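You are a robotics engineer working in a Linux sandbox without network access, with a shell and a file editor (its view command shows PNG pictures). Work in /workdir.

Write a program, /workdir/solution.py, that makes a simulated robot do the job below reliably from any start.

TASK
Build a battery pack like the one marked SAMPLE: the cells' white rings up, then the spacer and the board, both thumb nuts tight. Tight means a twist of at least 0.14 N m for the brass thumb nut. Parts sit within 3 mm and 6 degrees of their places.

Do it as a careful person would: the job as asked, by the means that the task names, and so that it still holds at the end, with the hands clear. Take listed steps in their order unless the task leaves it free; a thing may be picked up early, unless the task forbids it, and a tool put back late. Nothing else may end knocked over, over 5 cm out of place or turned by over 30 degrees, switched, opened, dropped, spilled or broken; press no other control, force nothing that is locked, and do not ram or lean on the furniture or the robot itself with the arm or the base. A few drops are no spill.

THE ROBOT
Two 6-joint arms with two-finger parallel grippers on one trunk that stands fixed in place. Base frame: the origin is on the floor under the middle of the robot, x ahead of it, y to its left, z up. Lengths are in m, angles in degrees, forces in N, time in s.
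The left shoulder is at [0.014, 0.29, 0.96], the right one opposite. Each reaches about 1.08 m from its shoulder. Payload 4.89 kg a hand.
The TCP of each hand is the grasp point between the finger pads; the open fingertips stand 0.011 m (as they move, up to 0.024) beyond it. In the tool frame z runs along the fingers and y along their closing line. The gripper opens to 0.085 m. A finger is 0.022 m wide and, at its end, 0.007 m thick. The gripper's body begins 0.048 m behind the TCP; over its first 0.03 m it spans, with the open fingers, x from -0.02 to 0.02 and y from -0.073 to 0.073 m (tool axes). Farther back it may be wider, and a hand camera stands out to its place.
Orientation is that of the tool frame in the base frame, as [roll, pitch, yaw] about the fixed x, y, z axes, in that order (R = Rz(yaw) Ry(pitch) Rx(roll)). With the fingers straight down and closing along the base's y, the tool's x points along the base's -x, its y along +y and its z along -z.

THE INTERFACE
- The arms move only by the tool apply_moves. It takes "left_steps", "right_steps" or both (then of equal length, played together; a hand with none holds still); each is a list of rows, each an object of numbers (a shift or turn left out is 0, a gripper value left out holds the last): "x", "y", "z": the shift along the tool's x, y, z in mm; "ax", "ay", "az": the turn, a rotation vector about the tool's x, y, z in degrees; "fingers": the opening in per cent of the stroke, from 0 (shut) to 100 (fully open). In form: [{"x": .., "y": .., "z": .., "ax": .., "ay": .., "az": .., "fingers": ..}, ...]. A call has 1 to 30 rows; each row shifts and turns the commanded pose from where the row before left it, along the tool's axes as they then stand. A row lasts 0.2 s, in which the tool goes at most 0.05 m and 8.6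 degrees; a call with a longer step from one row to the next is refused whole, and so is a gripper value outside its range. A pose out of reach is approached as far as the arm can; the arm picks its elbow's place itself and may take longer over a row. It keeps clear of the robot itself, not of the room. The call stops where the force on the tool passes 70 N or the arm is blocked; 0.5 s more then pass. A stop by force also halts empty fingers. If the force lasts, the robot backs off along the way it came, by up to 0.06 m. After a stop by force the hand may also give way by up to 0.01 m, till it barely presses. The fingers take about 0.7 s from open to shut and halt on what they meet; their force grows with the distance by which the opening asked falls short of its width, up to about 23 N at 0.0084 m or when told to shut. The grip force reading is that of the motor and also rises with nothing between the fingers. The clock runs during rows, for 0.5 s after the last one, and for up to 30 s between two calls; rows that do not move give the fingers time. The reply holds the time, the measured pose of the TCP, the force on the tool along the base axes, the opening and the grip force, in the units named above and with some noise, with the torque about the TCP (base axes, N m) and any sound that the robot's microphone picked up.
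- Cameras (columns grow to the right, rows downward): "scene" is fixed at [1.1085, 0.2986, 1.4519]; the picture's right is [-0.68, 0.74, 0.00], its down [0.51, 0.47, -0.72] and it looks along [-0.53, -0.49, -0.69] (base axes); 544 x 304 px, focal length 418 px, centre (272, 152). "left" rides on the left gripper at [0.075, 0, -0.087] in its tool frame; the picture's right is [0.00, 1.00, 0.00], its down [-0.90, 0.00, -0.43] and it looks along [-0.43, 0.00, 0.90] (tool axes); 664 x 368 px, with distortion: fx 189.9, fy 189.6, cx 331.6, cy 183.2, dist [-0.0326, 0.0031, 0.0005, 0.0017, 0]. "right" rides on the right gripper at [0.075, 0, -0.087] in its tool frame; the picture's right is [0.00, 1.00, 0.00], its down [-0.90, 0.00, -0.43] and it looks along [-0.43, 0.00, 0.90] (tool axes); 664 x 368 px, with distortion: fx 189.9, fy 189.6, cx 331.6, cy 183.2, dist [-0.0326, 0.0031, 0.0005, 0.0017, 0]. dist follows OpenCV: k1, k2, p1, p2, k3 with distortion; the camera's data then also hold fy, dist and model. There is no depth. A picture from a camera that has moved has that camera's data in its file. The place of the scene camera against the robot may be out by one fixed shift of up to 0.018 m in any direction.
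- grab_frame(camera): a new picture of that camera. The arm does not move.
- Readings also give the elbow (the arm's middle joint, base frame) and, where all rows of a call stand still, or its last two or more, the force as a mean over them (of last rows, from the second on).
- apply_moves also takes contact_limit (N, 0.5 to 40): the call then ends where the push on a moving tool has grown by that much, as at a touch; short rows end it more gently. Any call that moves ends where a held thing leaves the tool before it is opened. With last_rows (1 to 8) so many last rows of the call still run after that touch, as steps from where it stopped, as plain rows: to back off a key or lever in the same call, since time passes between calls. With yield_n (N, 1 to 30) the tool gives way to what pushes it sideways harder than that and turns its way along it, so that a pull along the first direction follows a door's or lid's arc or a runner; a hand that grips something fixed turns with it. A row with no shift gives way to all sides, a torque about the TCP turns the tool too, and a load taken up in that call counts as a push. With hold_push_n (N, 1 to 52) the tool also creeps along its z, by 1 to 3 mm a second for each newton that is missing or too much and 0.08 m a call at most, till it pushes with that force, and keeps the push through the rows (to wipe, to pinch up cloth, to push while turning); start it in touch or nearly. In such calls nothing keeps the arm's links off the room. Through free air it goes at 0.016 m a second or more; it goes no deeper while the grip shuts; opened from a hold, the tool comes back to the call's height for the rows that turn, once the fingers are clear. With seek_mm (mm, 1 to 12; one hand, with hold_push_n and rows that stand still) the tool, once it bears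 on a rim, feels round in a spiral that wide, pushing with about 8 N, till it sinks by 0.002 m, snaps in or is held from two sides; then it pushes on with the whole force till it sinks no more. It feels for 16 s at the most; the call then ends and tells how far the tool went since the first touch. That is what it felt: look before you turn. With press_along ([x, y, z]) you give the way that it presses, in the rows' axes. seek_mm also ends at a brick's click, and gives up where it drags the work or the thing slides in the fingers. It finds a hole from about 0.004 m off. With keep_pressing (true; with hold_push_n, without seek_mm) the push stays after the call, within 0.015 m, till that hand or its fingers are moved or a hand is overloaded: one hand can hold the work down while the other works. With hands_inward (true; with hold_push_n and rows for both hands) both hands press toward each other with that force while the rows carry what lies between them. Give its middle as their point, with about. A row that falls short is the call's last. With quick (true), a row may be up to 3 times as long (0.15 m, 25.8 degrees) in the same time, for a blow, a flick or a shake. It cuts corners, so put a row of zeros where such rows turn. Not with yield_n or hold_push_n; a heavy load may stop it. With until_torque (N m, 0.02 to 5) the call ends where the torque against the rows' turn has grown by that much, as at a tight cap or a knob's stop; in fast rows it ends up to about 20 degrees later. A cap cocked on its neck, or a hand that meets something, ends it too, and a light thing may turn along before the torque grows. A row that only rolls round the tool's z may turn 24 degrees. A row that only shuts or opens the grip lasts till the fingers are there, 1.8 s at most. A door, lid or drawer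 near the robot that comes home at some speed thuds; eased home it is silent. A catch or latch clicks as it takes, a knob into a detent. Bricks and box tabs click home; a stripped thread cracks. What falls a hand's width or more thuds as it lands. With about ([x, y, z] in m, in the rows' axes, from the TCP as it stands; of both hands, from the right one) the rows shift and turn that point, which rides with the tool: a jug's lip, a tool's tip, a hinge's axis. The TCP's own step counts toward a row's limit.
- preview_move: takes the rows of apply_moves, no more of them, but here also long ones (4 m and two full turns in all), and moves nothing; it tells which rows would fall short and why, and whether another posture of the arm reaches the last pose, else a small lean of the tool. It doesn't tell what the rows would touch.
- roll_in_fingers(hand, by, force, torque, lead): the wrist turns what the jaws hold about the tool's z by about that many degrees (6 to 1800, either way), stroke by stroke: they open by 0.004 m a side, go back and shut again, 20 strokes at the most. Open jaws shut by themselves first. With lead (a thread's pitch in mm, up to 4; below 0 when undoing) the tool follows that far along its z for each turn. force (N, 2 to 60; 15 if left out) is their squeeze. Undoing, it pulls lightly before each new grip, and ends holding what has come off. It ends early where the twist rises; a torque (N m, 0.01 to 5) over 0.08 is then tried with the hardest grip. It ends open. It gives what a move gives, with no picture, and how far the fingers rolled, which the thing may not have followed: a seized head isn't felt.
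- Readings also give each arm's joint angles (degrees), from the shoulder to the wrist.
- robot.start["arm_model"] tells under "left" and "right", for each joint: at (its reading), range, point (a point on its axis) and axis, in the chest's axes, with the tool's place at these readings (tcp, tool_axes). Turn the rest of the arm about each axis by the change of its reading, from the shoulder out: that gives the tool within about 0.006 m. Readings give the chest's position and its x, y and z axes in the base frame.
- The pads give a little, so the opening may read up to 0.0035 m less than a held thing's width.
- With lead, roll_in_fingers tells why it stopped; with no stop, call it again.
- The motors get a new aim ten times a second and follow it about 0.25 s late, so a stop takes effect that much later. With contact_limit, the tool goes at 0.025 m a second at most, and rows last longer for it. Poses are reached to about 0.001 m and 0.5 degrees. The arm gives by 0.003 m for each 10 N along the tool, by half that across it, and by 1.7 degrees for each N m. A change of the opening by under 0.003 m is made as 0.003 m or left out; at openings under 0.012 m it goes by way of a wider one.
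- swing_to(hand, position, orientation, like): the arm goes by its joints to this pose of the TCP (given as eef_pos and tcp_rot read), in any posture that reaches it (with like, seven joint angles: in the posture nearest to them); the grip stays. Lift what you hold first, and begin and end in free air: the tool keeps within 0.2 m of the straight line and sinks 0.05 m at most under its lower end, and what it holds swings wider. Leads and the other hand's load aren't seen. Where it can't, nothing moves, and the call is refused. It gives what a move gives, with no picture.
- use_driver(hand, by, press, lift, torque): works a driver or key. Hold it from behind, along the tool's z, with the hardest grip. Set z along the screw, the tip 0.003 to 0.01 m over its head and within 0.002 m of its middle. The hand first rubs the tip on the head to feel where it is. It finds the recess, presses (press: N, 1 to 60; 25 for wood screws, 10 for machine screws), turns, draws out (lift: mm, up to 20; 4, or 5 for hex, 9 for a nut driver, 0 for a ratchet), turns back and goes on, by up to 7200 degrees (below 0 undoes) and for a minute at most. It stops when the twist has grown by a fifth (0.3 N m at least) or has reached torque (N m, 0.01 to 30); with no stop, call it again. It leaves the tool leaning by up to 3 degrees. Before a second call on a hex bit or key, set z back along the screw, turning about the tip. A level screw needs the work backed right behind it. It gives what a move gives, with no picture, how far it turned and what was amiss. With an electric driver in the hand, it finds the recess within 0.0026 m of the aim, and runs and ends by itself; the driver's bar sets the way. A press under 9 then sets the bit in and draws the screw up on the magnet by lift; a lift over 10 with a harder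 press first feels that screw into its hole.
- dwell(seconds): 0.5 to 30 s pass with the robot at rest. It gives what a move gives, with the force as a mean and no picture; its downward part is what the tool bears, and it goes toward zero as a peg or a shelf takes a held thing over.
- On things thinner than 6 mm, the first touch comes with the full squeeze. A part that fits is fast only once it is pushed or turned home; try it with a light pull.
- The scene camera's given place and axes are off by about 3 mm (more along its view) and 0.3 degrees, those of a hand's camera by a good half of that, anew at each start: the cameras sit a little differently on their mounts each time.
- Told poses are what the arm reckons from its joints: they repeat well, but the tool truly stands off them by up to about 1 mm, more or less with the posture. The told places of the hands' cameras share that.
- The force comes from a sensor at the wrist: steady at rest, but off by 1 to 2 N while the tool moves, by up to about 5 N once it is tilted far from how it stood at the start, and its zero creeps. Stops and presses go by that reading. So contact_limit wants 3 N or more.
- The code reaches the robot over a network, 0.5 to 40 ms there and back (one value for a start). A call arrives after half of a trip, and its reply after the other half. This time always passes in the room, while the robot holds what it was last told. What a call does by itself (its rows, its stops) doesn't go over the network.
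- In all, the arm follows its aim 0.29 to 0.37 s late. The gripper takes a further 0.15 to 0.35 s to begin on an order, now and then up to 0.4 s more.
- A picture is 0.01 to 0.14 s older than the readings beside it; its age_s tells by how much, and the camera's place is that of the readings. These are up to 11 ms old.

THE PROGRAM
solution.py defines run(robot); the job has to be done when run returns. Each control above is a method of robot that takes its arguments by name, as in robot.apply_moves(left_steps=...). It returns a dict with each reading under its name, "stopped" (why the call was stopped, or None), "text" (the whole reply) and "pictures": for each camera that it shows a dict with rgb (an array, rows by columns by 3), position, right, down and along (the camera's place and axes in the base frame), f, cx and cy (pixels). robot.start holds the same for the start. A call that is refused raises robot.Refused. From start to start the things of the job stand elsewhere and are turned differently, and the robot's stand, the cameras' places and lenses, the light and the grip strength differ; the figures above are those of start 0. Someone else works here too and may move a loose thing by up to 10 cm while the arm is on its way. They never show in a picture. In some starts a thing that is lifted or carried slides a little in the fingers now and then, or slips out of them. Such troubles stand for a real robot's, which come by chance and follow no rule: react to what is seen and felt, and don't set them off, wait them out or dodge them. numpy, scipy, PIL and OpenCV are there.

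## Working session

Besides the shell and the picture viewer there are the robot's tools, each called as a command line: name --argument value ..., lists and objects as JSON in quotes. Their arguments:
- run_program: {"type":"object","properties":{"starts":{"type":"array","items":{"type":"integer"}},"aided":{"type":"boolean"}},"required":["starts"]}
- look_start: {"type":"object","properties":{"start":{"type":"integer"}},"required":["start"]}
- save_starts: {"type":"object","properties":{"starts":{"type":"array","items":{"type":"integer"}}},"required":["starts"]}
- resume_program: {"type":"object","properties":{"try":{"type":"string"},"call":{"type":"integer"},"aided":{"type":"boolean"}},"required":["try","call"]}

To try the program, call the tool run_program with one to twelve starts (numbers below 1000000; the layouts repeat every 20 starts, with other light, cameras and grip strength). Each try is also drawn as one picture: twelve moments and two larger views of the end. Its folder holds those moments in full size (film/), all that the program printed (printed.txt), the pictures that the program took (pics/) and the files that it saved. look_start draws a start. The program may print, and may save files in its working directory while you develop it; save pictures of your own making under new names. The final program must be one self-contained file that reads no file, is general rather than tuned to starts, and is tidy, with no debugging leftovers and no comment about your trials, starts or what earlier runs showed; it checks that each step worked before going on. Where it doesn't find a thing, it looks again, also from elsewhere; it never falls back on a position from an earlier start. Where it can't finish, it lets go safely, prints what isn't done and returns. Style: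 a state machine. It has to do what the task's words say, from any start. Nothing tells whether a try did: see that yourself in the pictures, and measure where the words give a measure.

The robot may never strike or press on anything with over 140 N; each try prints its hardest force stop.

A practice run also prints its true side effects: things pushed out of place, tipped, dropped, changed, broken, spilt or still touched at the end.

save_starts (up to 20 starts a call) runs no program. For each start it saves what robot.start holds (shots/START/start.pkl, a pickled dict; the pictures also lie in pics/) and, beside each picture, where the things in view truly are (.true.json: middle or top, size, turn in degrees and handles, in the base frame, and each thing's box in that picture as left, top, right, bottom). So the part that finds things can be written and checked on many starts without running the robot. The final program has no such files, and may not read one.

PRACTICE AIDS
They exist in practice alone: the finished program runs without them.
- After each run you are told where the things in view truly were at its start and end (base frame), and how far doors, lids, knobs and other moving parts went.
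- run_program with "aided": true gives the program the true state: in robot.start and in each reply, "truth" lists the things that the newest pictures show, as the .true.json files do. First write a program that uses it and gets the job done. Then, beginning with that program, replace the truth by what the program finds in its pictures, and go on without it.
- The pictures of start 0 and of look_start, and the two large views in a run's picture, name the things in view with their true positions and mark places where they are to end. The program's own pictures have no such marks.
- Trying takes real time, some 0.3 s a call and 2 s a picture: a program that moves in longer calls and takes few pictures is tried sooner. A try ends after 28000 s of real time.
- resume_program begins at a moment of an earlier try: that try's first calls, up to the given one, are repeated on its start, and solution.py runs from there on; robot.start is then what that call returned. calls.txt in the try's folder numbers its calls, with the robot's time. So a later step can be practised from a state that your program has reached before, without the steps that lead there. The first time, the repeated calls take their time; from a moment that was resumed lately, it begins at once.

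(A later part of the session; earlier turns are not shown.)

View /workdir/v/a6.png

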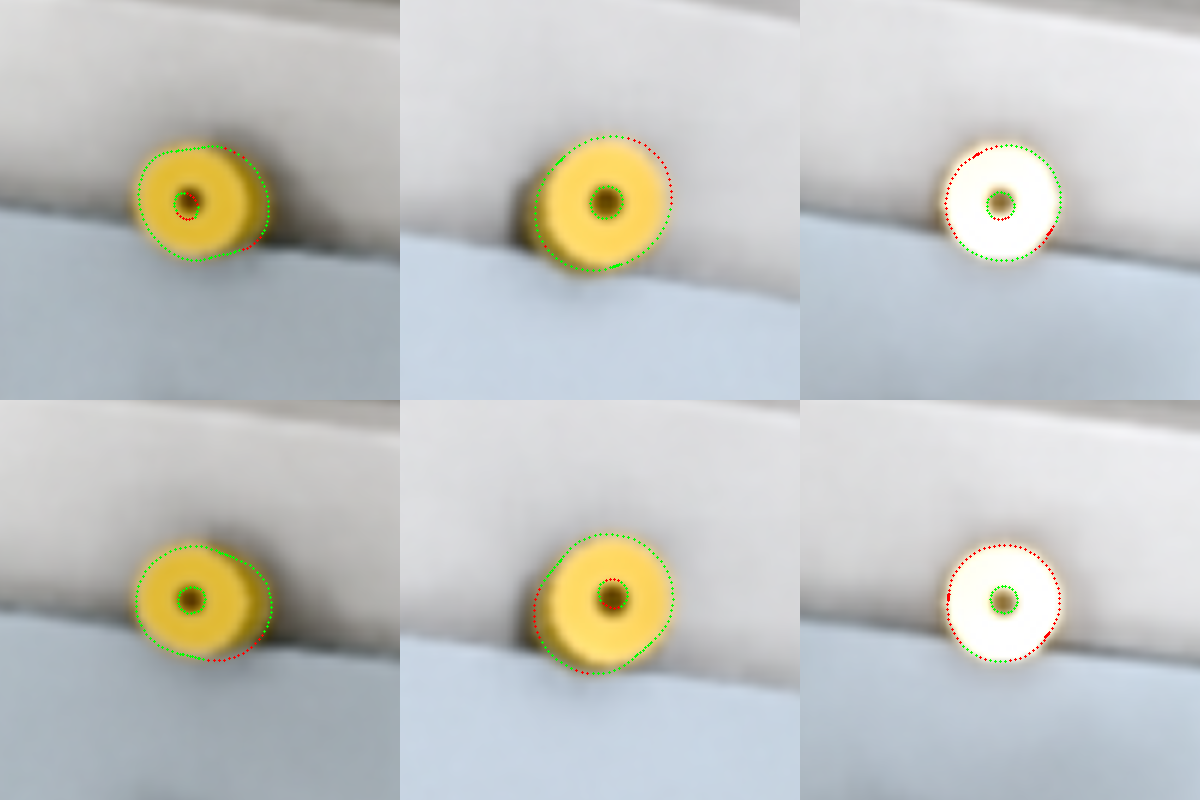

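```bash
cd /workdir && wc -l src/*.py && cat dev/build.sh && cat src/a_head.py src/b_shapes.py src/c_parts.py
```

```text
   88 src/a_head.py
  170 src/b_shapes.py
  297 src/c_parts.py
  236 src/d_vision.py
  247 src/e_arm.py
  188 src/f_room.py
  575 src/g_job.py
 1801 total
#!/bin/bash
# usage: build.sh pattern extra...
cd /workdir; cat src/$1_*.py > solution.py; shift; for f in "$@"; do cat $f >> solution.py; done; python3 -m py_compile solution.py && echo built $(wc -l < solution.py)
"""Build the battery pack: four cells, spacer, protection board and two thumb nuts."""
import contextlib
import itertools
from functools import cached_property, lru_cache

import cv2
import numpy as np
from scipy.spatial.transform import Rotation

MM = 0.001
EX, EY, EZ = np.eye(3)


# ---------------------------------------------------------------- poses (4 x 4 matrices)

def unit(v):
    return v / np.maximum(np.linalg.norm(v, axis=-1, keepdims=True), 1e-12)


def pose(at=(0, 0, 0), axes=np.eye(3)):
    m = np.eye(4)
    m[:3, :3], m[:3, 3] = axes, at
    return m


def shift(x=0.0, y=0.0, z=0.0):
    return pose((x, y, z))


def turn(axis, degrees):
    return pose(axes=Rotation.from_rotvec(unit(np.asarray(axis, float)) * degrees, degrees=True).as_matrix())


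def twist(v):
    """The pose of a shift (m) and a rotation vector (rad)."""
    return pose(v[:3], Rotation.from_rotvec(v[3:]).as_matrix())


def untwist(m):
    return np.r_[m[:3, 3], Rotation.from_matrix(m[:3, :3]).as_rotvec()]


def inv(m):
    return pose(-m[:3, :3].T @ m[:3, 3], m[:3, :3].T)


def carry(m, points):
    return np.asarray(points) @ m[:3, :3].T + m[:3, 3]


def frame(at, z, x):
    """The pose with this z axis whose x axis lies nearest to x."""
    z = unit(np.asarray(z, float))
    y = unit(np.cross(z, x))
    return pose(at, np.column_stack([np.cross(y, z), y, z]))


def flat(at, yaw):
    return pose(at) @ turn(EZ, yaw)


def yaw_of(m):
    return np.degrees(np.arctan2(m[1, 0], m[0, 0]))


def angle(a, b):
    return np.degrees(np.arccos(np.clip(unit(a) @ unit(b), -1, 1)))


def tilt_of(m):
    return angle(m[:3, 2], EZ)


def apart(a, b):
    """Distance (m) and angle (degrees) between two poses."""
    v = untwist(inv(a) @ b)
    return np.linalg.norm(v[:3]), np.degrees(np.linalg.norm(v[3:]))


def squared(m):
    """The pose turned about its z axis so that its y axis lies nearest to the line on which the jaws close."""
    return frame(m[:3, 3], m[:3, 2], np.cross(EY, m[:3, 2]))


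def wrap(degrees, period=360):
    return (degrees + period / 2) % period - period / 2


# ---------------------------------------------------------------- shapes

class Prism:
    """An upright box or cylinder in a part's frame, given in mm; tint is the colour that sets it off."""

    def __init__(self, x, y, half, z0, z1, tint=None, corner=0.0, bores=()):
        self.at = np.array([x, y]) * MM
        self.round = np.isscalar(half)
        self.half = np.ones(2) * half * MM
        self.z = np.array([z0, z1]) * MM
        self.tint, self.corner, self.bores = tint, corner * MM, bores

    def span(self, eye, rays):
        """Where the rays enter and leave the prism; they miss it where they leave before they enter."""
        rays = np.where(np.abs(rays) < 1e-9, 1e-9, rays)
        low = np.r_[self.at - self.half, self.z[0]]
        high = np.r_[self.at + self.half, self.z[1]]
        a, b = (low - eye) / rays, (high - eye) / rays
        enter, leave = np.minimum(a, b).max(-1), np.maximum(a, b).min(-1)
        if self.round:
            off, run = eye[:2] - self.at, rays[..., :2]
            square = (run ** 2).sum(-1)
            middle = -(run @ off) / square
            chord = middle ** 2 - (off @ off - self.half[0] ** 2) / square
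            root = np.sign(chord) * np.sqrt(np.abs(chord))
            enter, leave = np.maximum(enter, middle - root), np.minimum(leave, middle + root)
        return enter, leave

    def first_hit(self, eye, rays):
        enter, leave = self.span(eye, rays)
        start = enter
        for bore in self.bores:
            a, b = bore.span(eye, rays)
            start = np.where((a <= enter + 1e-6) & (b > enter), b + 1e-6, start)
        return np.where((start < leave) & (leave > 0), start, np.inf)

    def distance(self, points):
        """How far the points are outside the prism; below zero inside it."""
        off = np.abs(points[:, :2] - self.at)
        if self.round:
            side = np.linalg.norm(off, axis=1) - self.half[0]
        else:
            side = np.linalg.norm(np.maximum(off - self.half, 0), axis=1) + np.minimum((off - self.half).max(1), 0)
        up = np.maximum(self.z[0] - points[:, 2], points[:, 2] - self.z[1])
        return np.hypot(np.maximum(side, 0), np.maximum(up, 0)) + np.minimum(np.maximum(side, up), 0)

    def skin(self, pitch):
        """Points all over the prism's surface."""
        low, high = np.r_[self.at - self.half, self.z[0]], np.r_[self.at + self.half, self.z[1]]
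        ticks = [np.linspace(a, b, int(np.ceil((b - a) / pitch)) + 1) for a, b in zip(low, high)]
        points = np.stack(np.meshgrid(*ticks), -1).reshape(-1, 3)
        points = points[(np.isclose(points, low) | np.isclose(points, high)).any(1)]
        if self.round:
            off = points[:, :2] - self.at
            points[:, :2] = self.at + off / np.maximum(np.linalg.norm(off, axis=1, keepdims=True) / self.half[0], 1)
        return points

    def outline(self, pitch):
        """Points and outward normals around the cross-section."""
        if self.round:
            a = np.linspace(0, 2 * np.pi, max(16, int(2 * np.pi * self.half[0] / pitch)), endpoint=False)
            normals = np.column_stack([np.cos(a), np.sin(a)])
            return self.at + normals * self.half[0], normals
        points, normals = [], []
        for n in np.array([[1., 0], [-1, 0], [0, 1], [0, -1]]):
            side = np.abs(n[::-1])
            reach = side @ self.half - self.corner - 1.5 * MM
            s = np.linspace(-reach, reach, max(3, int(2 * reach / pitch)))
            points.append(self.at + n * self.half + np.outer(s, side))
            normals.append(np.tile(n, (len(s), 1)))
        return np.vstack(points), np.vstack(normals)

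    def edges(self, eye, pitch, heights=None):
        """Points, tangents and outward directions of the edges that may bound the prism, seen from eye."""
        xy, n = self.outline(pitch)
        found = [(np.c_[xy, np.full(len(xy), z)], np.c_[-n[:, 1], n[:, 0], 0 * n[:, 0]], np.c_[n, 0 * n[:, 0]])
                 for z in (self.z if heights is None else heights)]
        off = eye[:2] - self.at
        if heights is None and self.round and np.linalg.norm(off) > 1.5 * self.half[0]:
            zs = np.arange(self.z[0] + 1.5 * MM, self.z[1] - 1.4 * MM, pitch)
            for side in (1, -1):
                a = np.arctan2(off[1], off[0]) + side * np.arccos(self.half[0] / np.linalg.norm(off))
                out = np.array([np.cos(a), np.sin(a), 0])
                found.append((np.r_[self.at, 0] + out * self.half[0] + np.outer(zs, EZ),
                              np.tile(EZ, (len(zs), 1)), np.tile(out, (len(zs), 1))))
        return [np.vstack(column) for column in zip(*found)]


class Shape:
    """Solid prisms, and marks that the camera can tell on them: flat patches, or the upper edges of bands."""

    def __init__(self, solids, marks=(), pitch=2.0):
        self.solids, self.marks, self.pitch = solids, marks, pitch * MM
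        low = np.min([np.r_[s.at - s.half, s.z[0]] for s in solids], axis=0) / MM
        high = np.max([np.r_[s.at + s.half, s.z[1]] for s in solids], axis=0) / MM
        self.hull = Prism(*(low + high)[:2] / 2, (high - low)[:2] / 2, low[2], high[2])

    @cached_property
    def skin(self):
        return np.vstack([solid.skin(4 * MM) for solid in self.solids])

    def distance(self, points):
        return np.min([solid.distance(points) for solid in self.solids], axis=0)

    def first_hit(self, eye, rays):
        hits = self.hull.first_hit(eye, rays)
        near = np.isfinite(hits)
        hits[near] = np.min([solid.first_hit(eye, rays[near]) for solid in self.solids], axis=0)
        return hits

    def contour(self, eye, pixel):
        """The outline and the marks' borders seen from eye: points, outward directions and tints."""
        found = []
        for prism in self.solids:
            if prism.tint is None:
                continue
            for source in [prism] + [bore for bore in prism.bores if bore.tint]:
                points, tangents, _ = source.edges(eye, self.pitch, None if source is prism else prism.z)
                rays = points - eye
                across = unit(np.cross(rays, tangents))
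                step = across * np.linalg.norm(rays, axis=1, keepdims=True) * pixel
                free = [np.isinf(self.first_hit(eye, rays + step * k)) for k in (0.1, 2, -0.1, -2)]
                ahead, behind = free[0] & free[1] & ~free[2], free[2] & free[3] & ~free[0]
                keep = ahead | behind
                found.append((points[keep], np.where(ahead[:, None], across, -across)[keep], source.tint))
        for mark in self.marks:
            points, tangents, out = mark.edges(eye, self.pitch * 0.7, mark.z[1:])
            band = mark.z[0] < mark.z[1]
            out = np.tile(EZ, (len(out), 1)) if band else out
            rays = points - eye
            across = unit(np.cross(rays, tangents))
            facing = (across * out).sum(1)
            across *= np.sign(facing)[:, None]
            near = 1 - 1.5 * MM / np.linalg.norm(rays, axis=1)
            keep = np.abs(facing) > 0.3
            for k in (-1.2 * MM, 0, 1.2 * MM):
                keep &= self.first_hit(eye, rays + out * k) > near
            found.append((points[keep], across[keep], mark.tint))
        return (np.vstack([f[0] for f in found]), np.vstack([f[1] for f in found]),
                np.concatenate([[TINT_NAMES.index(f[2])] * len(f[0]) for f in found]).astype(int))


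class Thing:
    """A shape at a pose."""

    def __init__(self, shape, where):
        self.shape, self.pose, self.at = shape, where, where[:3, 3]

    @cached_property
    def skin(self):
        return carry(self.pose, self.shape.skin)

    @property
    def middle(self):
        return carry(self.pose, np.r_[self.shape.hull.at, self.shape.hull.z.mean()])

    def moved(self, by):
        return Thing(self.shape, by @ self.pose)

    def hides(self, eye, points, beyond=1.0):
        """Which rays from eye meet the thing before they have gone that share of the way to the points."""
        back = inv(self.pose)
        return self.shape.first_hit(carry(back, eye), (points - eye) @ back[:3, :3].T) < beyond

    def gap(self, others, enough=0.04):
        """The distance to the nearest of the other things, or enough if that is less."""
        points = carry(inv(self.pose), np.vstack([np.zeros((0, 3))] + [other.skin for other in others]))
        return self.shape.distance(points[self.shape.hull.distance(points) < enough]).min(initial=enough)


# ---------------------------------------------------------------- the parts (mm)

# Mixes of red, green and blue that are higher on a surface than around it.
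TINTS = {
    "dark": (-0.33, -0.33, -0.33),
    "bright": (0.33, 0.33, 0.33),
    "blue": (-1.0, 0.0, 0.75),
    "green": (-0.8, 0.9, -0.35),
    "tinned": (0.9, 0.0, 0.1),
    "gold": (1.0, 0.0, -0.2),
    "brass": (0.6, 0.25, -0.85),
    "orange": (0.9, -0.2, -0.7),
    "slate": (-1.5, 0.0, 1.5),
}
TINT_NAMES = list(TINTS)

# Long parts lie along their x axis; z is up when they sit in the pack.
CUPS = (36, 12, -12, -36)
STUDS = (-62, 62)
PLATE_TOP, CUP_TOP, POST_TOP, CELL_TOP, STUD_TOP = 6, 18, 48, 71, 84
NUT_HOME = 79
PAD_HALF = 11

DOWN = pose(axes=np.diag([-1.0, 1.0, -1.0]))


class Part(Shape):
    """A kind of part.

    paint, half, level: its colour, its half size, and the height of that patch over the work board.
    origin: the height of its origin under that patch. rest: how high its rests carry it.
    width: what the jaws close on.
    mouth, home: how far over its seat it first meets the pack, and where a push (N) leaves it."""

    name = paint = half = level = origin = width = mouth = None
    rest, home, push, round = 0, 0, 10, False
    slack = (10, 10, 8, 12, 8, 8)
    yaws = range(0, 180, 10)

    def guesses(self, patch):
        """The poses that a patch of its paint may stand for."""
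        return [patch @ shift(z=-self.origin * MM)]

    def refine(self, where, views, cover):
        return fit(self, views, where, self.slack, cover=cover)

    def study(self, where, views, cover):
        """The fit to several close views."""
        return self.refine(where, views, cover)

    def pinches(self, where):
        """Ways to grip it, as (cost, pose of the tool with its origin between the fingertips)."""
        raise NotImplementedError

    def well_held(self, held):
        """Whether it can be worked with when it has this pose in the tool frame."""
        return abs(held[1, 2]) < 0.14 and angle(held[:3, 2], -EZ) < 30 and abs(held[0, 3]) < 36 * MM

    def lies(self):
        """Ways to lay it down, as turns from its own axes, the best first."""
        return [np.eye(4)]


class Base(Part):
    name, paint, half, level, origin, width = "base", "base", (74, 30), 4, 5, 24

    def __init__(self):
        cups = [Prism(x, 0, 12.2, PLATE_TOP, CUP_TOP, "dark", bores=[Prism(x, 0, 9.8, PLATE_TOP, 20)]) for x in CUPS]
        posts = [Prism(x, 0, 5.6, PLATE_TOP, POST_TOP, "dark") for x in STUDS]
        studs = [Prism(x, 0, 2.5, POST_TOP, STUD_TOP) for x in STUDS]
        feet = [Prism(0, 0, (66, 22), 0, 2.2)]
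        super().__init__([Prism(0, 0, (74, 30), 2.2, PLATE_TOP, "dark", corner=5)] + cups + posts + studs + feet,
                         [Prism(x, 0, 4.6, 7, 7, "bright") for x in CUPS])

    def pinches(self, where):
        for yaw, pitch, roll in itertools.product((0, 180), (0, -10, 10, -20, 20), (0, -6, 6)):
            height = PLATE_TOP + 2 + PAD_HALF * np.sin(np.radians(abs(pitch))) + 0.3 * abs(roll)
            yield (abs(pitch) + 3 * abs(roll),
                   where @ flat((0, 0, height * MM), yaw) @ DOWN @ turn(EY, pitch) @ turn(EX, roll))


class Strip(Part):
    """A long flat part, gripped across; depth is where the fingertips go, from its underside."""

    half, width, depth = (72, 15), 30, None

    def pinches(self, where):
        along = where[:3, 0]
        level = frame(where[:3, 3], EZ - along * along[2], along)
        for yaw, x, pitch in itertools.product((0, 180), (0, -12, 12, -24, 24), (0, -15, 15)):
            height = self.depth - self.half[1] * abs(where[2, 1]) + PAD_HALF * np.sin(np.radians(abs(pitch))) / 2
            yield abs(x) / 2 + 2 * abs(pitch), level @ flat((x * MM, 0, height * MM), yaw) @ DOWN @ turn(EY, pitch)


class Spacer(Strip):
    name, paint, level, origin, depth = "spacer", "spacer", 12, 7, 1
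    mouth = STUD_TOP - POST_TOP

    def __init__(self):
        holes = [Prism(x, 0, 10, -1, 9, "blue") for x in CUPS]
        bosses = [Prism(x, 0, 7.2, 8, 23, "blue") for x in STUDS]
        super().__init__([Prism(0, 0, self.half, 0, 8, "blue", corner=1, bores=holes)] + bosses,
                         [Prism(x, 0, 2.9, 23, 23, "dark") for x in STUDS])


class Board(Strip):
    name, paint, level, origin, depth = "board", "board", 12, 2, -2.5
    rest, mouth, push = 10, STUD_TOP - CELL_TOP, 6

    def __init__(self):
        rings = [Prism(x, 0, 7.1, 2, 2, "gold") for x in STUDS]
        pads = [Prism(x, 0, (4.6, 6.6), 2, 2, "tinned", corner=0.5) for x in (CUPS[0], CUPS[-1])]
        super().__init__([Prism(0, 0, self.half, 0.7, 2, "green"), Prism(0, 0, (7, 16), 2, 8)], rings + pads)


class Sample(Part):
    """The finished pack, known by its board."""

    name, paint, half, level, origin = "sample", "board", (66, 15), CELL_TOP + 2, CELL_TOP + 2
    slack = (10, 10, 8, 0.5, 0.5, 8)

    def __init__(self):
        top = self.level
        pads = [Prism(x, 0, (4.6, 6.6), top, top, "tinned", corner=0.5) for x in (CUPS[0], CUPS[-1])]
        super().__init__([Prism(0, 0, Strip.half, top - 1.3, top, "green"), Prism(0, 0, (7, 16), top, top + 6)]
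                         + [Prism(x, 0, 11.5, top, top + 12) for x in STUDS], pads)


class Cell(Part):
    """Its origin is in its middle, the white ring at +z."""

    name, paint, half, level, origin, width = "cell", "cell", (28, 9), 13, 0, 18.4
    rest, mouth, round = 3, CUP_TOP - PLATE_TOP, True
    slack = (6, 6, 6, 8, 8, 0.1)
    radius, end, ring = 9.2, 32.5, 8.5

    def __init__(self):
        sleeve = self.end - self.ring
        super().__init__([Prism(0, 0, self.radius, -self.end, sleeve, "orange"), Prism(0, 0, self.radius, sleeve, self.end)],
                         [Prism(0, 0, self.radius, 0, sleeve, "orange")], pitch=1.5)

    def guesses(self, patch):
        return [patch @ turn(EY, 90) @ shift(z=self.ring / 2 * MM)]

    def ring_light(self, where, view):
        """How light the picture is where the ring should be."""
        towards = carry(inv(where), view.eye[:3, 3]) * (1, 1, 0)
        spots = unit(towards) * self.radius + np.outer(self.end - self.ring * np.array([0.35, 0.5, 0.65]), EZ)
        return view.colours(view.project(carry(where, spots * MM)))[:, 0].mean()

    def refine(self, where, views, cover):
        turned = where @ shift(z=-self.ring * MM) @ turn(EX, 180)
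        fits = [fit(self, views, guess, self.slack, cover=cover) for guess in (where, turned)]
        abeam = min(views, key=lambda view: abs(unit(view.eye[:3, 3] - where[:3, 3]) @ where[:3, 2]))
        return max(fits, key=lambda found: self.ring_light(found.pose, abeam))

    def pinches(self, where):
        axis = where[:3, 2]
        level = frame(where[:3, 3], EZ - axis * axis[2], axis)
        for yaw, x, pitch in itertools.product((0, 180), (-15, -9, -21), (0, -15, 15)):
            height = -5 + PAD_HALF * np.sin(np.radians(abs(pitch))) / 2
            yield abs(x + 15) + abs(pitch), level @ flat((x * MM, 0, height * MM), yaw) @ DOWN @ turn(EY, pitch)

    def crosswise(self, held):
        return abs(held[2, 2]) < 0.75

    def well_held(self, held):
        """Crosswise, it has to leave its ring's half free for the other hand."""
        pads = carry(inv(held), EZ * (fingertip(self.width * MM) - 5 * MM))
        return pads[2] < -2 * MM if self.crosswise(held) else super().well_held(held)

    def lies(self):
        return [turn(EY, side * slope) for slope in (90, 60, 45) for side in (1, -1)]


class Nut(Part):
    """Its origin is in its middle, the hub at -z."""

    name, paint, half, level, origin, width = "nut", "nut", (9, 9), 6, 3, 21.2
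    mouth, home, push, round = STUD_TOP + 6 - NUT_HOME, 5, 5, True
    slack = (5, 5, 6, 15, 15, 0.1)
    yaws = range(0, 90, 45)
    wheel = (-3, 6)

    def __init__(self):
        super().__init__([Prism(0, 0, self.width / 2, *self.wheel, "brass"), Prism(0, 0, 6, -6, self.wheel[0], "brass")],
                         [Prism(0, 0, 2.6, z, z, "dark") for z in (6, -6)], pitch=1.0)

    def guesses(self, patch):
        upright = patch @ shift(z=-self.origin * MM)
        stances = ([(0, 0), (0, 180)] + [(yaw, 30) for yaw in range(0, 360, 90)]
                   + [(yaw, 90) for yaw in range(0, 360, 45)])
        return [upright @ turn(EZ, yaw) @ turn(EY, tilt) for yaw, tilt in stances]

    def other_way(self, where):
        """The pose with the wheel in the same place and the hub on its other side."""
        return where @ shift(z=sum(self.wheel) * MM) @ turn(EX, 180)

    def hub_down(self, where):
        """The pose with the hub under the wheel. A small tilt shows too poorly to be believed."""
        where = where if where[2, 2] > 0 else self.other_way(where)
        return where if tilt_of(where) > 14 else pose(where[:3, 3])

    def roughness(self, where, view):
        """How unevenly the top face is shaded: it is smooth unless the hub stands on it."""
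        ring = Prism(0, 0, 1, 0, 0).outline(MM / 4)[0] / MM
        spots = np.vstack([np.c_[ring * radius, np.full(len(ring), self.wheel[1])] for radius in np.linspace(4.5, 8, 4)])
        light = view.colours(view.project(carry(where, spots * MM)))[:, :2].mean(1)
        return (light - spots @ np.linalg.lstsq(spots, light, rcond=None)[0]).std() / light.mean()

    def refine(self, where, views, cover):
        found = super().refine(where, views, cover)
        if abs(found.pose[2, 2]) > 0.75:
            found.pose = self.hub_down(found.pose)
        return found

    def study(self, where, views, cover):
        guesses = [where, self.other_way(where)] + self.guesses(pose(where[:3, 3] + self.origin * MM * EZ))
        found = max((fit(self, views, guess, self.slack, (9, 6, 4, 3, 2, 1.5), cover) for guess in guesses),
                    key=lambda each: each.share + 0.02 * abs(each.pose[2, 2]))
        if abs(found.pose[2, 2]) > 0.75:
            found.pose = self.hub_down(found.pose)
            roughness = [self.roughness(found.pose, view) for view in views if view.sees(found.pose[None, :3, 3], cover)[0]]
            if np.median(roughness or [0]) > 0.045:
                found.pose = self.other_way(found.pose)
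        return found

    def pinches(self, where):
        tilt, middle = tilt_of(where), carry(where, EZ * np.mean(self.wheel) * MM)
        if tilt < 8:
            stances = [(abs(pitch), yaw, pitch) for yaw in range(0, 360, 15) for pitch in (0, -12, 12, -24, 24)]
        else:
            way = np.degrees(np.arctan2(where[1, 2], where[0, 2]))
            yaws = [way] if tilt < 170 else range(0, 360, 30)
            leans = [lean for lean in (tilt, 50, 40, 30, 15, 0) if lean <= min(tilt, 50)]
            stances = [(min(tilt, 50) - lean, yaw + 90 - 90 * side, side * lean)
                       for yaw in yaws for lean in leans for side in (1, -1)]
        lowest = Thing(self, where).skin[:, 2].min()
        for cost, yaw, pitch in stances:
            # Leaning pads slide up along their width till their lower corner is off the ground.
            pinch = flat(middle, yaw) @ DOWN @ turn(EY, pitch) @ shift(z=(3.5 if tilt < 8 else 5.5) * MM)
            slope = pinch[2, 0]
            short = max(0.0, lowest + 1.2 * MM - pinch[2, 3] + PAD_HALF * MM * abs(slope))
            aside = np.clip(short / slope, -7 * MM, 7 * MM) if pitch else 0.0
            yield cost, shift(z=short - aside * slope) @ pinch @ shift(aside)
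            if not pitch:
                yield from ((cost + 20, pinch @ shift(x * MM)) for x in (-5, 5))

    def well_held(self, held):
        return super().well_held(held) and held[2, 3] < fingertip(self.width * MM) + 1.5 * MM

    def lies(self):
        """Up to 60 degrees it falls onto its hub; one that lies upside down is first stood on its rim."""
        return [turn(EY, side * slope) for slope in (0, 15, 30, 45, 60, 90, 100, 108) for side in (1, -1)]


BASE, SPACER, BOARD, SAMPLE, CELL, NUT = Base(), Spacer(), Board(), Sample(), Cell(), Nut()
NUT_TRAVEL = Shape([Prism(0, 0, 13, -6, 8 + NUT.home)])
PACK = Shape([Prism(0, 0, (75, 31), 0, 8), Prism(0, 0, (74, 16), 8, 87)])

# The places of the parts on the base, in the order of the work.
SEATS = ([Thing(CELL, shift(x * MM, 0, (PLATE_TOP + CELL.end) * MM)) for x in CUPS]
         + [Thing(SPACER, shift(z=POST_TOP * MM)), Thing(BOARD, shift(z=CELL_TOP * MM))]
         + [Thing(NUT, shift(x * MM, 0, NUT_HOME * MM)) for x in STUDS])

# The work board: x points away from the robot, z = 0 is its top.
BENCH_HALF, BENCH_THICK = (120, 300), 8
BENCH = Shape([Prism(0, 0, BENCH_HALF, -BENCH_THICK, 0, "slate", corner=12)], pitch=6.0)
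BENCH_RESTS = Shape([Prism(x, y, (11, 4), 0, 10) for x in (-66, 0) for y in (-229, -151)]
                    + [Prism(-35, y, (20, 11), 0, 4) for y in (110, 160, 210, 260)])


def fingertip(opening):
    """How far the fingertips stand beyond the TCP."""
    return np.interp(opening, (0.018, 0.03, 0.045, 0.06, 0.075, 0.085), (24.3, 23.6, 22.0, 19.3, 15.0, 11.0)) * MM


def hand_front(opening):
    """What the hand hides from its camera, in the tool frame."""
    half, tip = opening / MM / 2, fingertip(opening) / MM
    inner = min(half, 11)
    return Shape([Prism(0, side * (half + 5.5), (11.5, 6), tip - 40, tip + 0.5) for side in (1, -1)]
                 + [Prism(0, side * (inner + 75) / 2, (20, (75 - inner) / 2), -80, tip - 35) for side in (1, -1)]
                 + [Prism(0, 0, (22, 45), -80, -46)])


@lru_cache(maxsize=32)
def hand_body(opening):
    """The fingers, their links, the gripper's body and the camera, in the tool frame."""
    half, tip = opening / MM / 2, fingertip(opening) / MM
    links = ((PAD_HALF, 7.5, 14, 0), (PAD_HALF, 13, 38, 14), (20, 30, 55, 38))
    fingers = [Prism(0, side * (half + thick / 2), (wide, thick / 2), tip - back, tip - front)
               for side in (1, -1) for wide, thick, back, front in links]
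    return Shape(fingers + [Prism(0, 0, (20, 73), -80, -30), Prism(0, 0, 42, -260, -80),
                            Prism(-42, 0, (13, 18), -115, -80), Prism(70, 0, (28, 15), -115, -82)])
```

```bash
cd /workdir && cat src/d_vision.py
```

```text
# ---------------------------------------------------------------- pictures and model fitting

# Shares of a contour that the pictures have to bear out.
SURE, LIKELY, DOUBTFUL = 0.85, 0.68, 0.5


class View:
    """One picture; that of a hand camera comes with the pose of the tool and the opening at that time."""

    def __init__(self, camera, picture, tool=np.eye(4), opening=None):
        self.camera, self.tool = camera, tool
        self.blinds = [] if opening is None else [Thing(hand_front(opening), self.tool)]
        rgb = picture["rgb"].astype(np.float32) * camera.balance
        self.rgb = cv2.GaussianBlur(rgb / max(np.percentile(rgb[:240:4, ::4].mean(2), 80), 20.0), (0, 0), 0.6)

    @property
    def eye(self):
        return self.tool @ self.camera.mount

    def project(self, points):
        return self.camera.project(carry(inv(self.eye), points))

    def sees(self, points, cover=()):
        """Which points lie in the picture and are not behind the hand, its load or the things in cover."""
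        local = carry(inv(self.eye), points)
        uv = self.camera.project(local)
        seen = ((local[..., 2] > 0.02) & (np.abs(local[..., :2]).max(-1) < 2.3 * local[..., 2])
                & (uv > 3).all(-1) & (uv < np.array(self.rgb.shape[1::-1]) - 4).all(-1))
        for thing in [*self.blinds, *cover]:
            seen[seen] = ~thing.hides(self.eye[:3, 3], points[seen])
        return seen

    def colours(self, uv):
        grid = np.asarray(uv, np.float32)
        grid = grid if grid.ndim == 3 else grid[:, None]
        return cv2.remap(self.rgb, grid[..., 0], grid[..., 1], cv2.INTER_CUBIC,
                         borderMode=cv2.BORDER_REPLICATE).reshape(np.shape(uv)[:-1] + (3,))


class Camera:
    """A camera: its lens, its white balance and its place on the tool (or in the room)."""

    def __init__(self, picture, tool=np.eye(4)):
        self.focal = np.array([picture["f"], picture.get("fy", picture["f"])])
        self.centre = np.array([picture["cx"], picture["cy"]])
        self.distortion = np.array(picture.get("dist", np.zeros(5)), float)
        axes = np.column_stack([picture["right"], picture["down"], picture["along"]])
        self.told_mount = inv(tool) @ pose(picture["position"], Rotation.from_matrix(axes).as_matrix())
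        self.mount = self.told_mount.copy()
        lit = picture["rgb"].reshape(-1, 3).astype(np.float32)
        lit = lit[lit.mean(1) > max(np.percentile(lit.mean(1), 40), 1)]
        self.balance = 1 / np.median(lit / lit.mean(1, keepdims=True), axis=0)

    def project(self, local):
        depth = np.maximum(local[..., 2], 1e-3)
        x, y = local[..., 0] / depth, local[..., 1] / depth
        k1, k2, p1, p2, k3 = self.distortion
        r = x * x + y * y
        gain = 1 + r * (k1 + r * (k2 + r * k3))
        bent = np.stack([x * gain + 2 * p1 * x * y + p2 * (r + 2 * x * x),
                         y * gain + p1 * (r + 2 * y * y) + 2 * p2 * x * y], -1)
        return bent * self.focal + self.centre


def find_edges(view, shape, where, reach, cover=()):
    """Search the picture across the shape's contour, up to reach pixels either way.

    Gives the contour's points in view, their pixels on the picture's edges, the normals, the tints and
    which of them were found. cover lists things that may stand in the way."""
    eye = view.eye[:3, 3]
    points, out, tints = shape.contour(carry(inv(where), eye), 1 / view.camera.focal[0])
    world, outward = carry(where, points), out @ where[:3, :3].T
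    margin = outward * np.linalg.norm(world - eye, axis=1, keepdims=True) * 2 / view.camera.focal[0]
    keep = view.sees(world + margin, cover) & view.sees(world - margin, cover)
    points, world, outward, tints = points[keep], world[keep], outward[keep], tints[keep]
    if len(points) == 0:
        return points, np.zeros((0, 2)), np.zeros((0, 2)), tints, np.zeros(0, bool)
    uv = view.project(world)
    tangent = unit(view.project(world + unit(np.cross(world - eye, outward)) * 0.2 * MM) - uv)
    normal = np.column_stack([-tangent[:, 1], tangent[:, 0]])
    normal *= np.sign(((view.project(world + outward * 0.2 * MM) - uv) * normal).sum(1))[:, None]
    steps = np.arange(-reach - 1.5, reach + 1.51, 0.5)
    line = uv[:, None] + steps[None, :, None] * normal[:, None]
    colours = sum(view.colours(line + tangent[:, None] * k) for k in (-1, 0, 1)) / 3
    profile = (colours * np.array(list(TINTS.values()))[tints][:, None]).sum(2)
    fall = profile[:, :-4] - profile[:, 4:]
    steps = steps[2:-2]
    peak = (fall[:, 1:-1] >= fall[:, :-2]) & (fall[:, 1:-1] > fall[:, 2:])
    best = np.argmax(peak * fall[:, 1:-1] * np.exp(-0.3 * (steps[1:-1] / reach) ** 2), axis=1) + 1
    row = np.arange(len(best))
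    a, b, c = fall[row, best - 1], fall[row, best], fall[row, best + 1]
    found = peak[row, best - 1] & (b > 0.05)
    offset = steps[best] + 0.25 * (a - c) / np.minimum(a - 2 * b + c, -1e-9) * found
    return points, uv + normal * offset[:, None], normal, tints, found


class Fit:
    """A fitted pose, with the share of the contour that the pictures bear out and its count of points."""

    def __init__(self, where, share, count):
        self.pose, self.share, self.count = where, share, count


def fit(shape, views, guess, slack, reaches=(6, 4, 3, 2, 1.5), cover=(), mount_slack=None, prior=None):
    """Fit the shape's pose to the views.

    slack: how far the pose may stand from prior (or guess), as three mm and three degrees in the shape's axes.
    With mount_slack (mm, degrees) the camera's place on the tool is fitted as well."""
    prior = guess if prior is None else prior
    camera = views[0].camera
    sigma = np.r_[np.array(slack[:3]) * MM, np.radians(slack[3:]), np.full(len(TINTS), 0.25)]
    state = np.r_[untwist(inv(prior) @ guess), np.zeros(len(TINTS))]
    if mount_slack:
        sigma = np.r_[sigma, np.full(3, mount_slack[0] * MM), np.full(3, np.radians(mount_slack[1]))]
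        state = np.r_[state, untwist(inv(camera.told_mount) @ camera.mount)]

    def misses(x, edges):
        where = prior @ twist(x[:6])
        if mount_slack:
            camera.mount = camera.told_mount @ twist(x[-6:])
        return np.concatenate([((view.project(carry(where, points)) - uv) * normal).sum(1) + x[6:][tints]
                               for view, (points, uv, normal, tints, _) in zip(views, edges)])

    for reach in reaches:
        edges = [find_edges(view, shape, prior @ twist(state[:6]), reach, cover) for view in views]
        found = np.concatenate([e[4] for e in edges])
        if found.sum() < 8:
            return Fit(guess, 0.0, 0)
        miss = misses(state, edges)
        slopes = np.column_stack([(misses(state + step, edges) - miss) / 1e-5 for step in np.eye(len(state)) * 1e-5])
        change = np.zeros(len(state))
        for scale in np.geomspace(reach, max(0.25 * reach, 0.35), 6):
            weight = found / (1 + ((miss + slopes @ change) / scale) ** 2) ** 2 / (0.25 * reach + 0.6) ** 2
            normal = (slopes.T * weight) @ slopes + np.diag(sigma ** -2)
            change = -np.linalg.solve(normal, (slopes.T * weight) @ miss + state / sigma ** 2)
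        state = state + change
        miss = misses(state, edges)
    good = found & (np.abs(miss) < 0.8 * len({view.camera for view in views}))
    return Fit(prior @ twist(state[:6]), good.mean(), int(good.sum()))


# ---------------------------------------------------------------- finding things

def paints(rgb):
    """Which pixels have the colour of which thing."""
    light = rgb.mean(-1)
    r, g, b = np.moveaxis(rgb / (3 * np.maximum(light, 0.02)[..., None]), -1, 0)
    lit = light > 0.16
    neutral = (light > 0.45) & (np.abs(g - 0.333) < 0.02)
    return {
        "bench": neutral & (b - r > 0.032) & (b - r < 0.12),
        "table": neutral & (np.abs(b - r) <= 0.032),
        "base": (light < 0.36) & (np.ptp(rgb, axis=-1) < 0.14),
        "spacer": lit & (b > 0.43) & (r < 0.26) & (g < 0.38),
        "board": lit & (g > 0.39) & (g - r > 0.08) & (g - b > 0.06),
        "cell": lit & (r > 0.44) & (r - g > 0.75 * (g - b)) & (r - g > 0.13),
        "nut": lit & (g - b > 0.04) & (r >= g) & (r - g <= 0.75 * (g - b)),
    }


class Plan:
    """A view laid out on a level plane: masks of the paints over a grid in the plane's own x and y."""

    def __init__(self, view, plane, half, cell, cover=()):
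        self.plane = plane
        xs, ys = (np.arange(-h, h + cell / 2, cell) for h in half)
        self.grid = np.stack(np.meshgrid(xs, ys, [0.0], indexing="ij"), -1)[:, :, 0]
        self.cell, self.points = cell, carry(plane, self.grid)
        self.seen = view.sees(self.points)
        for thing in cover:
            self.seen &= ~thing.hides(view.eye[:3, 3], self.points, np.inf)
        colours = view.colours(np.clip(view.project(self.points), -5, 5000))
        self.masks = {name: mask & self.seen for name, mask in paints(colours).items()}

    def patches(self, paint, half, least, yaws=range(0, 180, 10), most=8):
        """Poses of the best-matching patches of that paint and half size (mm), the best first."""
        mask = self.masks[paint].astype(np.float32)
        rim = 8
        size = int((np.hypot(*half) + 2 * rim) * MM / self.cell)
        x, y = np.mgrid[-size:size + 1, -size:size + 1] * self.cell / MM
        scores = []
        for yaw in np.radians(yaws):
            out = np.maximum(np.abs(x * np.cos(yaw) + y * np.sin(yaw)) - half[0],
                             np.abs(y * np.cos(yaw) - x * np.sin(yaw)) - half[1])
            inner, border = out <= 0, (out > 2) & (out <= 2 + rim)
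            kernel = (inner / inner.sum() - border / border.sum()).astype(np.float32)
            scores.append(cv2.filter2D(mask, -1, kernel, borderType=cv2.BORDER_CONSTANT))
        best, which = np.max(scores, axis=0), np.argmax(scores, axis=0)
        found = []
        while len(found) < most and best.max() > least:
            peak = np.unravel_index(best.argmax(), best.shape)
            place = flat(self.grid[peak], yaws[which[peak]])
            found.append(self.plane @ place)
            best[(np.abs(carry(inv(place), self.grid)[..., :2]) < np.array(half) * 1.7 * MM).all(-1)] = 0
        return found


def find_bench(views, around, heights):
    """The work board's pose: its height is that at which the views agree on its outline."""
    best = (0.0, None)
    for height in heights:
        plans = [Plan(view, shift(*around, height), (0.4, 0.6), 6 * MM) for view in views]
        bench, table = (sum(plan.masks[name].astype(int) for plan in plans) for name in ("bench", "table"))
        agreement = (bench * (bench - 1)).sum() / ((bench * (bench - 1 + 2 * table)).sum() + 500)
        if agreement > best[0]:
            plans[0].masks["bench"] = bench > table
            best = (agreement, plans[0])
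    if best[1] is None:
        return None
    found = best[1].patches("bench", BENCH_HALF, 0.3, yaws=range(-45, 46, 3), most=1)
    return found[0] if found else None


def fit_bench(views, guess):
    """Things that stand on its ends hide them, so the fit starts at several places along its length."""
    fits = [fit(BENCH, views, guess @ shift(y=y * MM), (10, 10, 10, 0.1, 0.1, 3), (8, 6, 4, 3, 2)) for y in range(-60, 61, 20)]
    found = max(fits, key=lambda each: each.share).pose
    return flat(found[:3, 3], yaw_of(found))


def find_part(part, view, plane, half, cover):
    """Fits of this kind of part where the view shows its paint, within half (m) of the plane's origin."""
    plan = Plan(view, plane @ shift(z=part.level * MM), half, 2 * MM, cover)
    found = []
    for patch in plan.patches(part.paint, part.half, 0.25, part.yaws):
        if any(Thing(part, other.pose).hides(view.eye[:3, 3], patch[None, :3, 3], np.inf)[0] for other in found):
            continue
        best = Fit(patch, 0.0, 0)
        for guess in part.guesses(patch):
            if best.share < SURE:
                best = max(best, fit(part, [view], guess, part.slack, (9, 6, 4, 3, 2), cover), key=lambda f: f.share)
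        if best.share > DOUBTFUL and best.count > 30:
            found.append(part.refine(best.pose, [view], cover))
    return found
```

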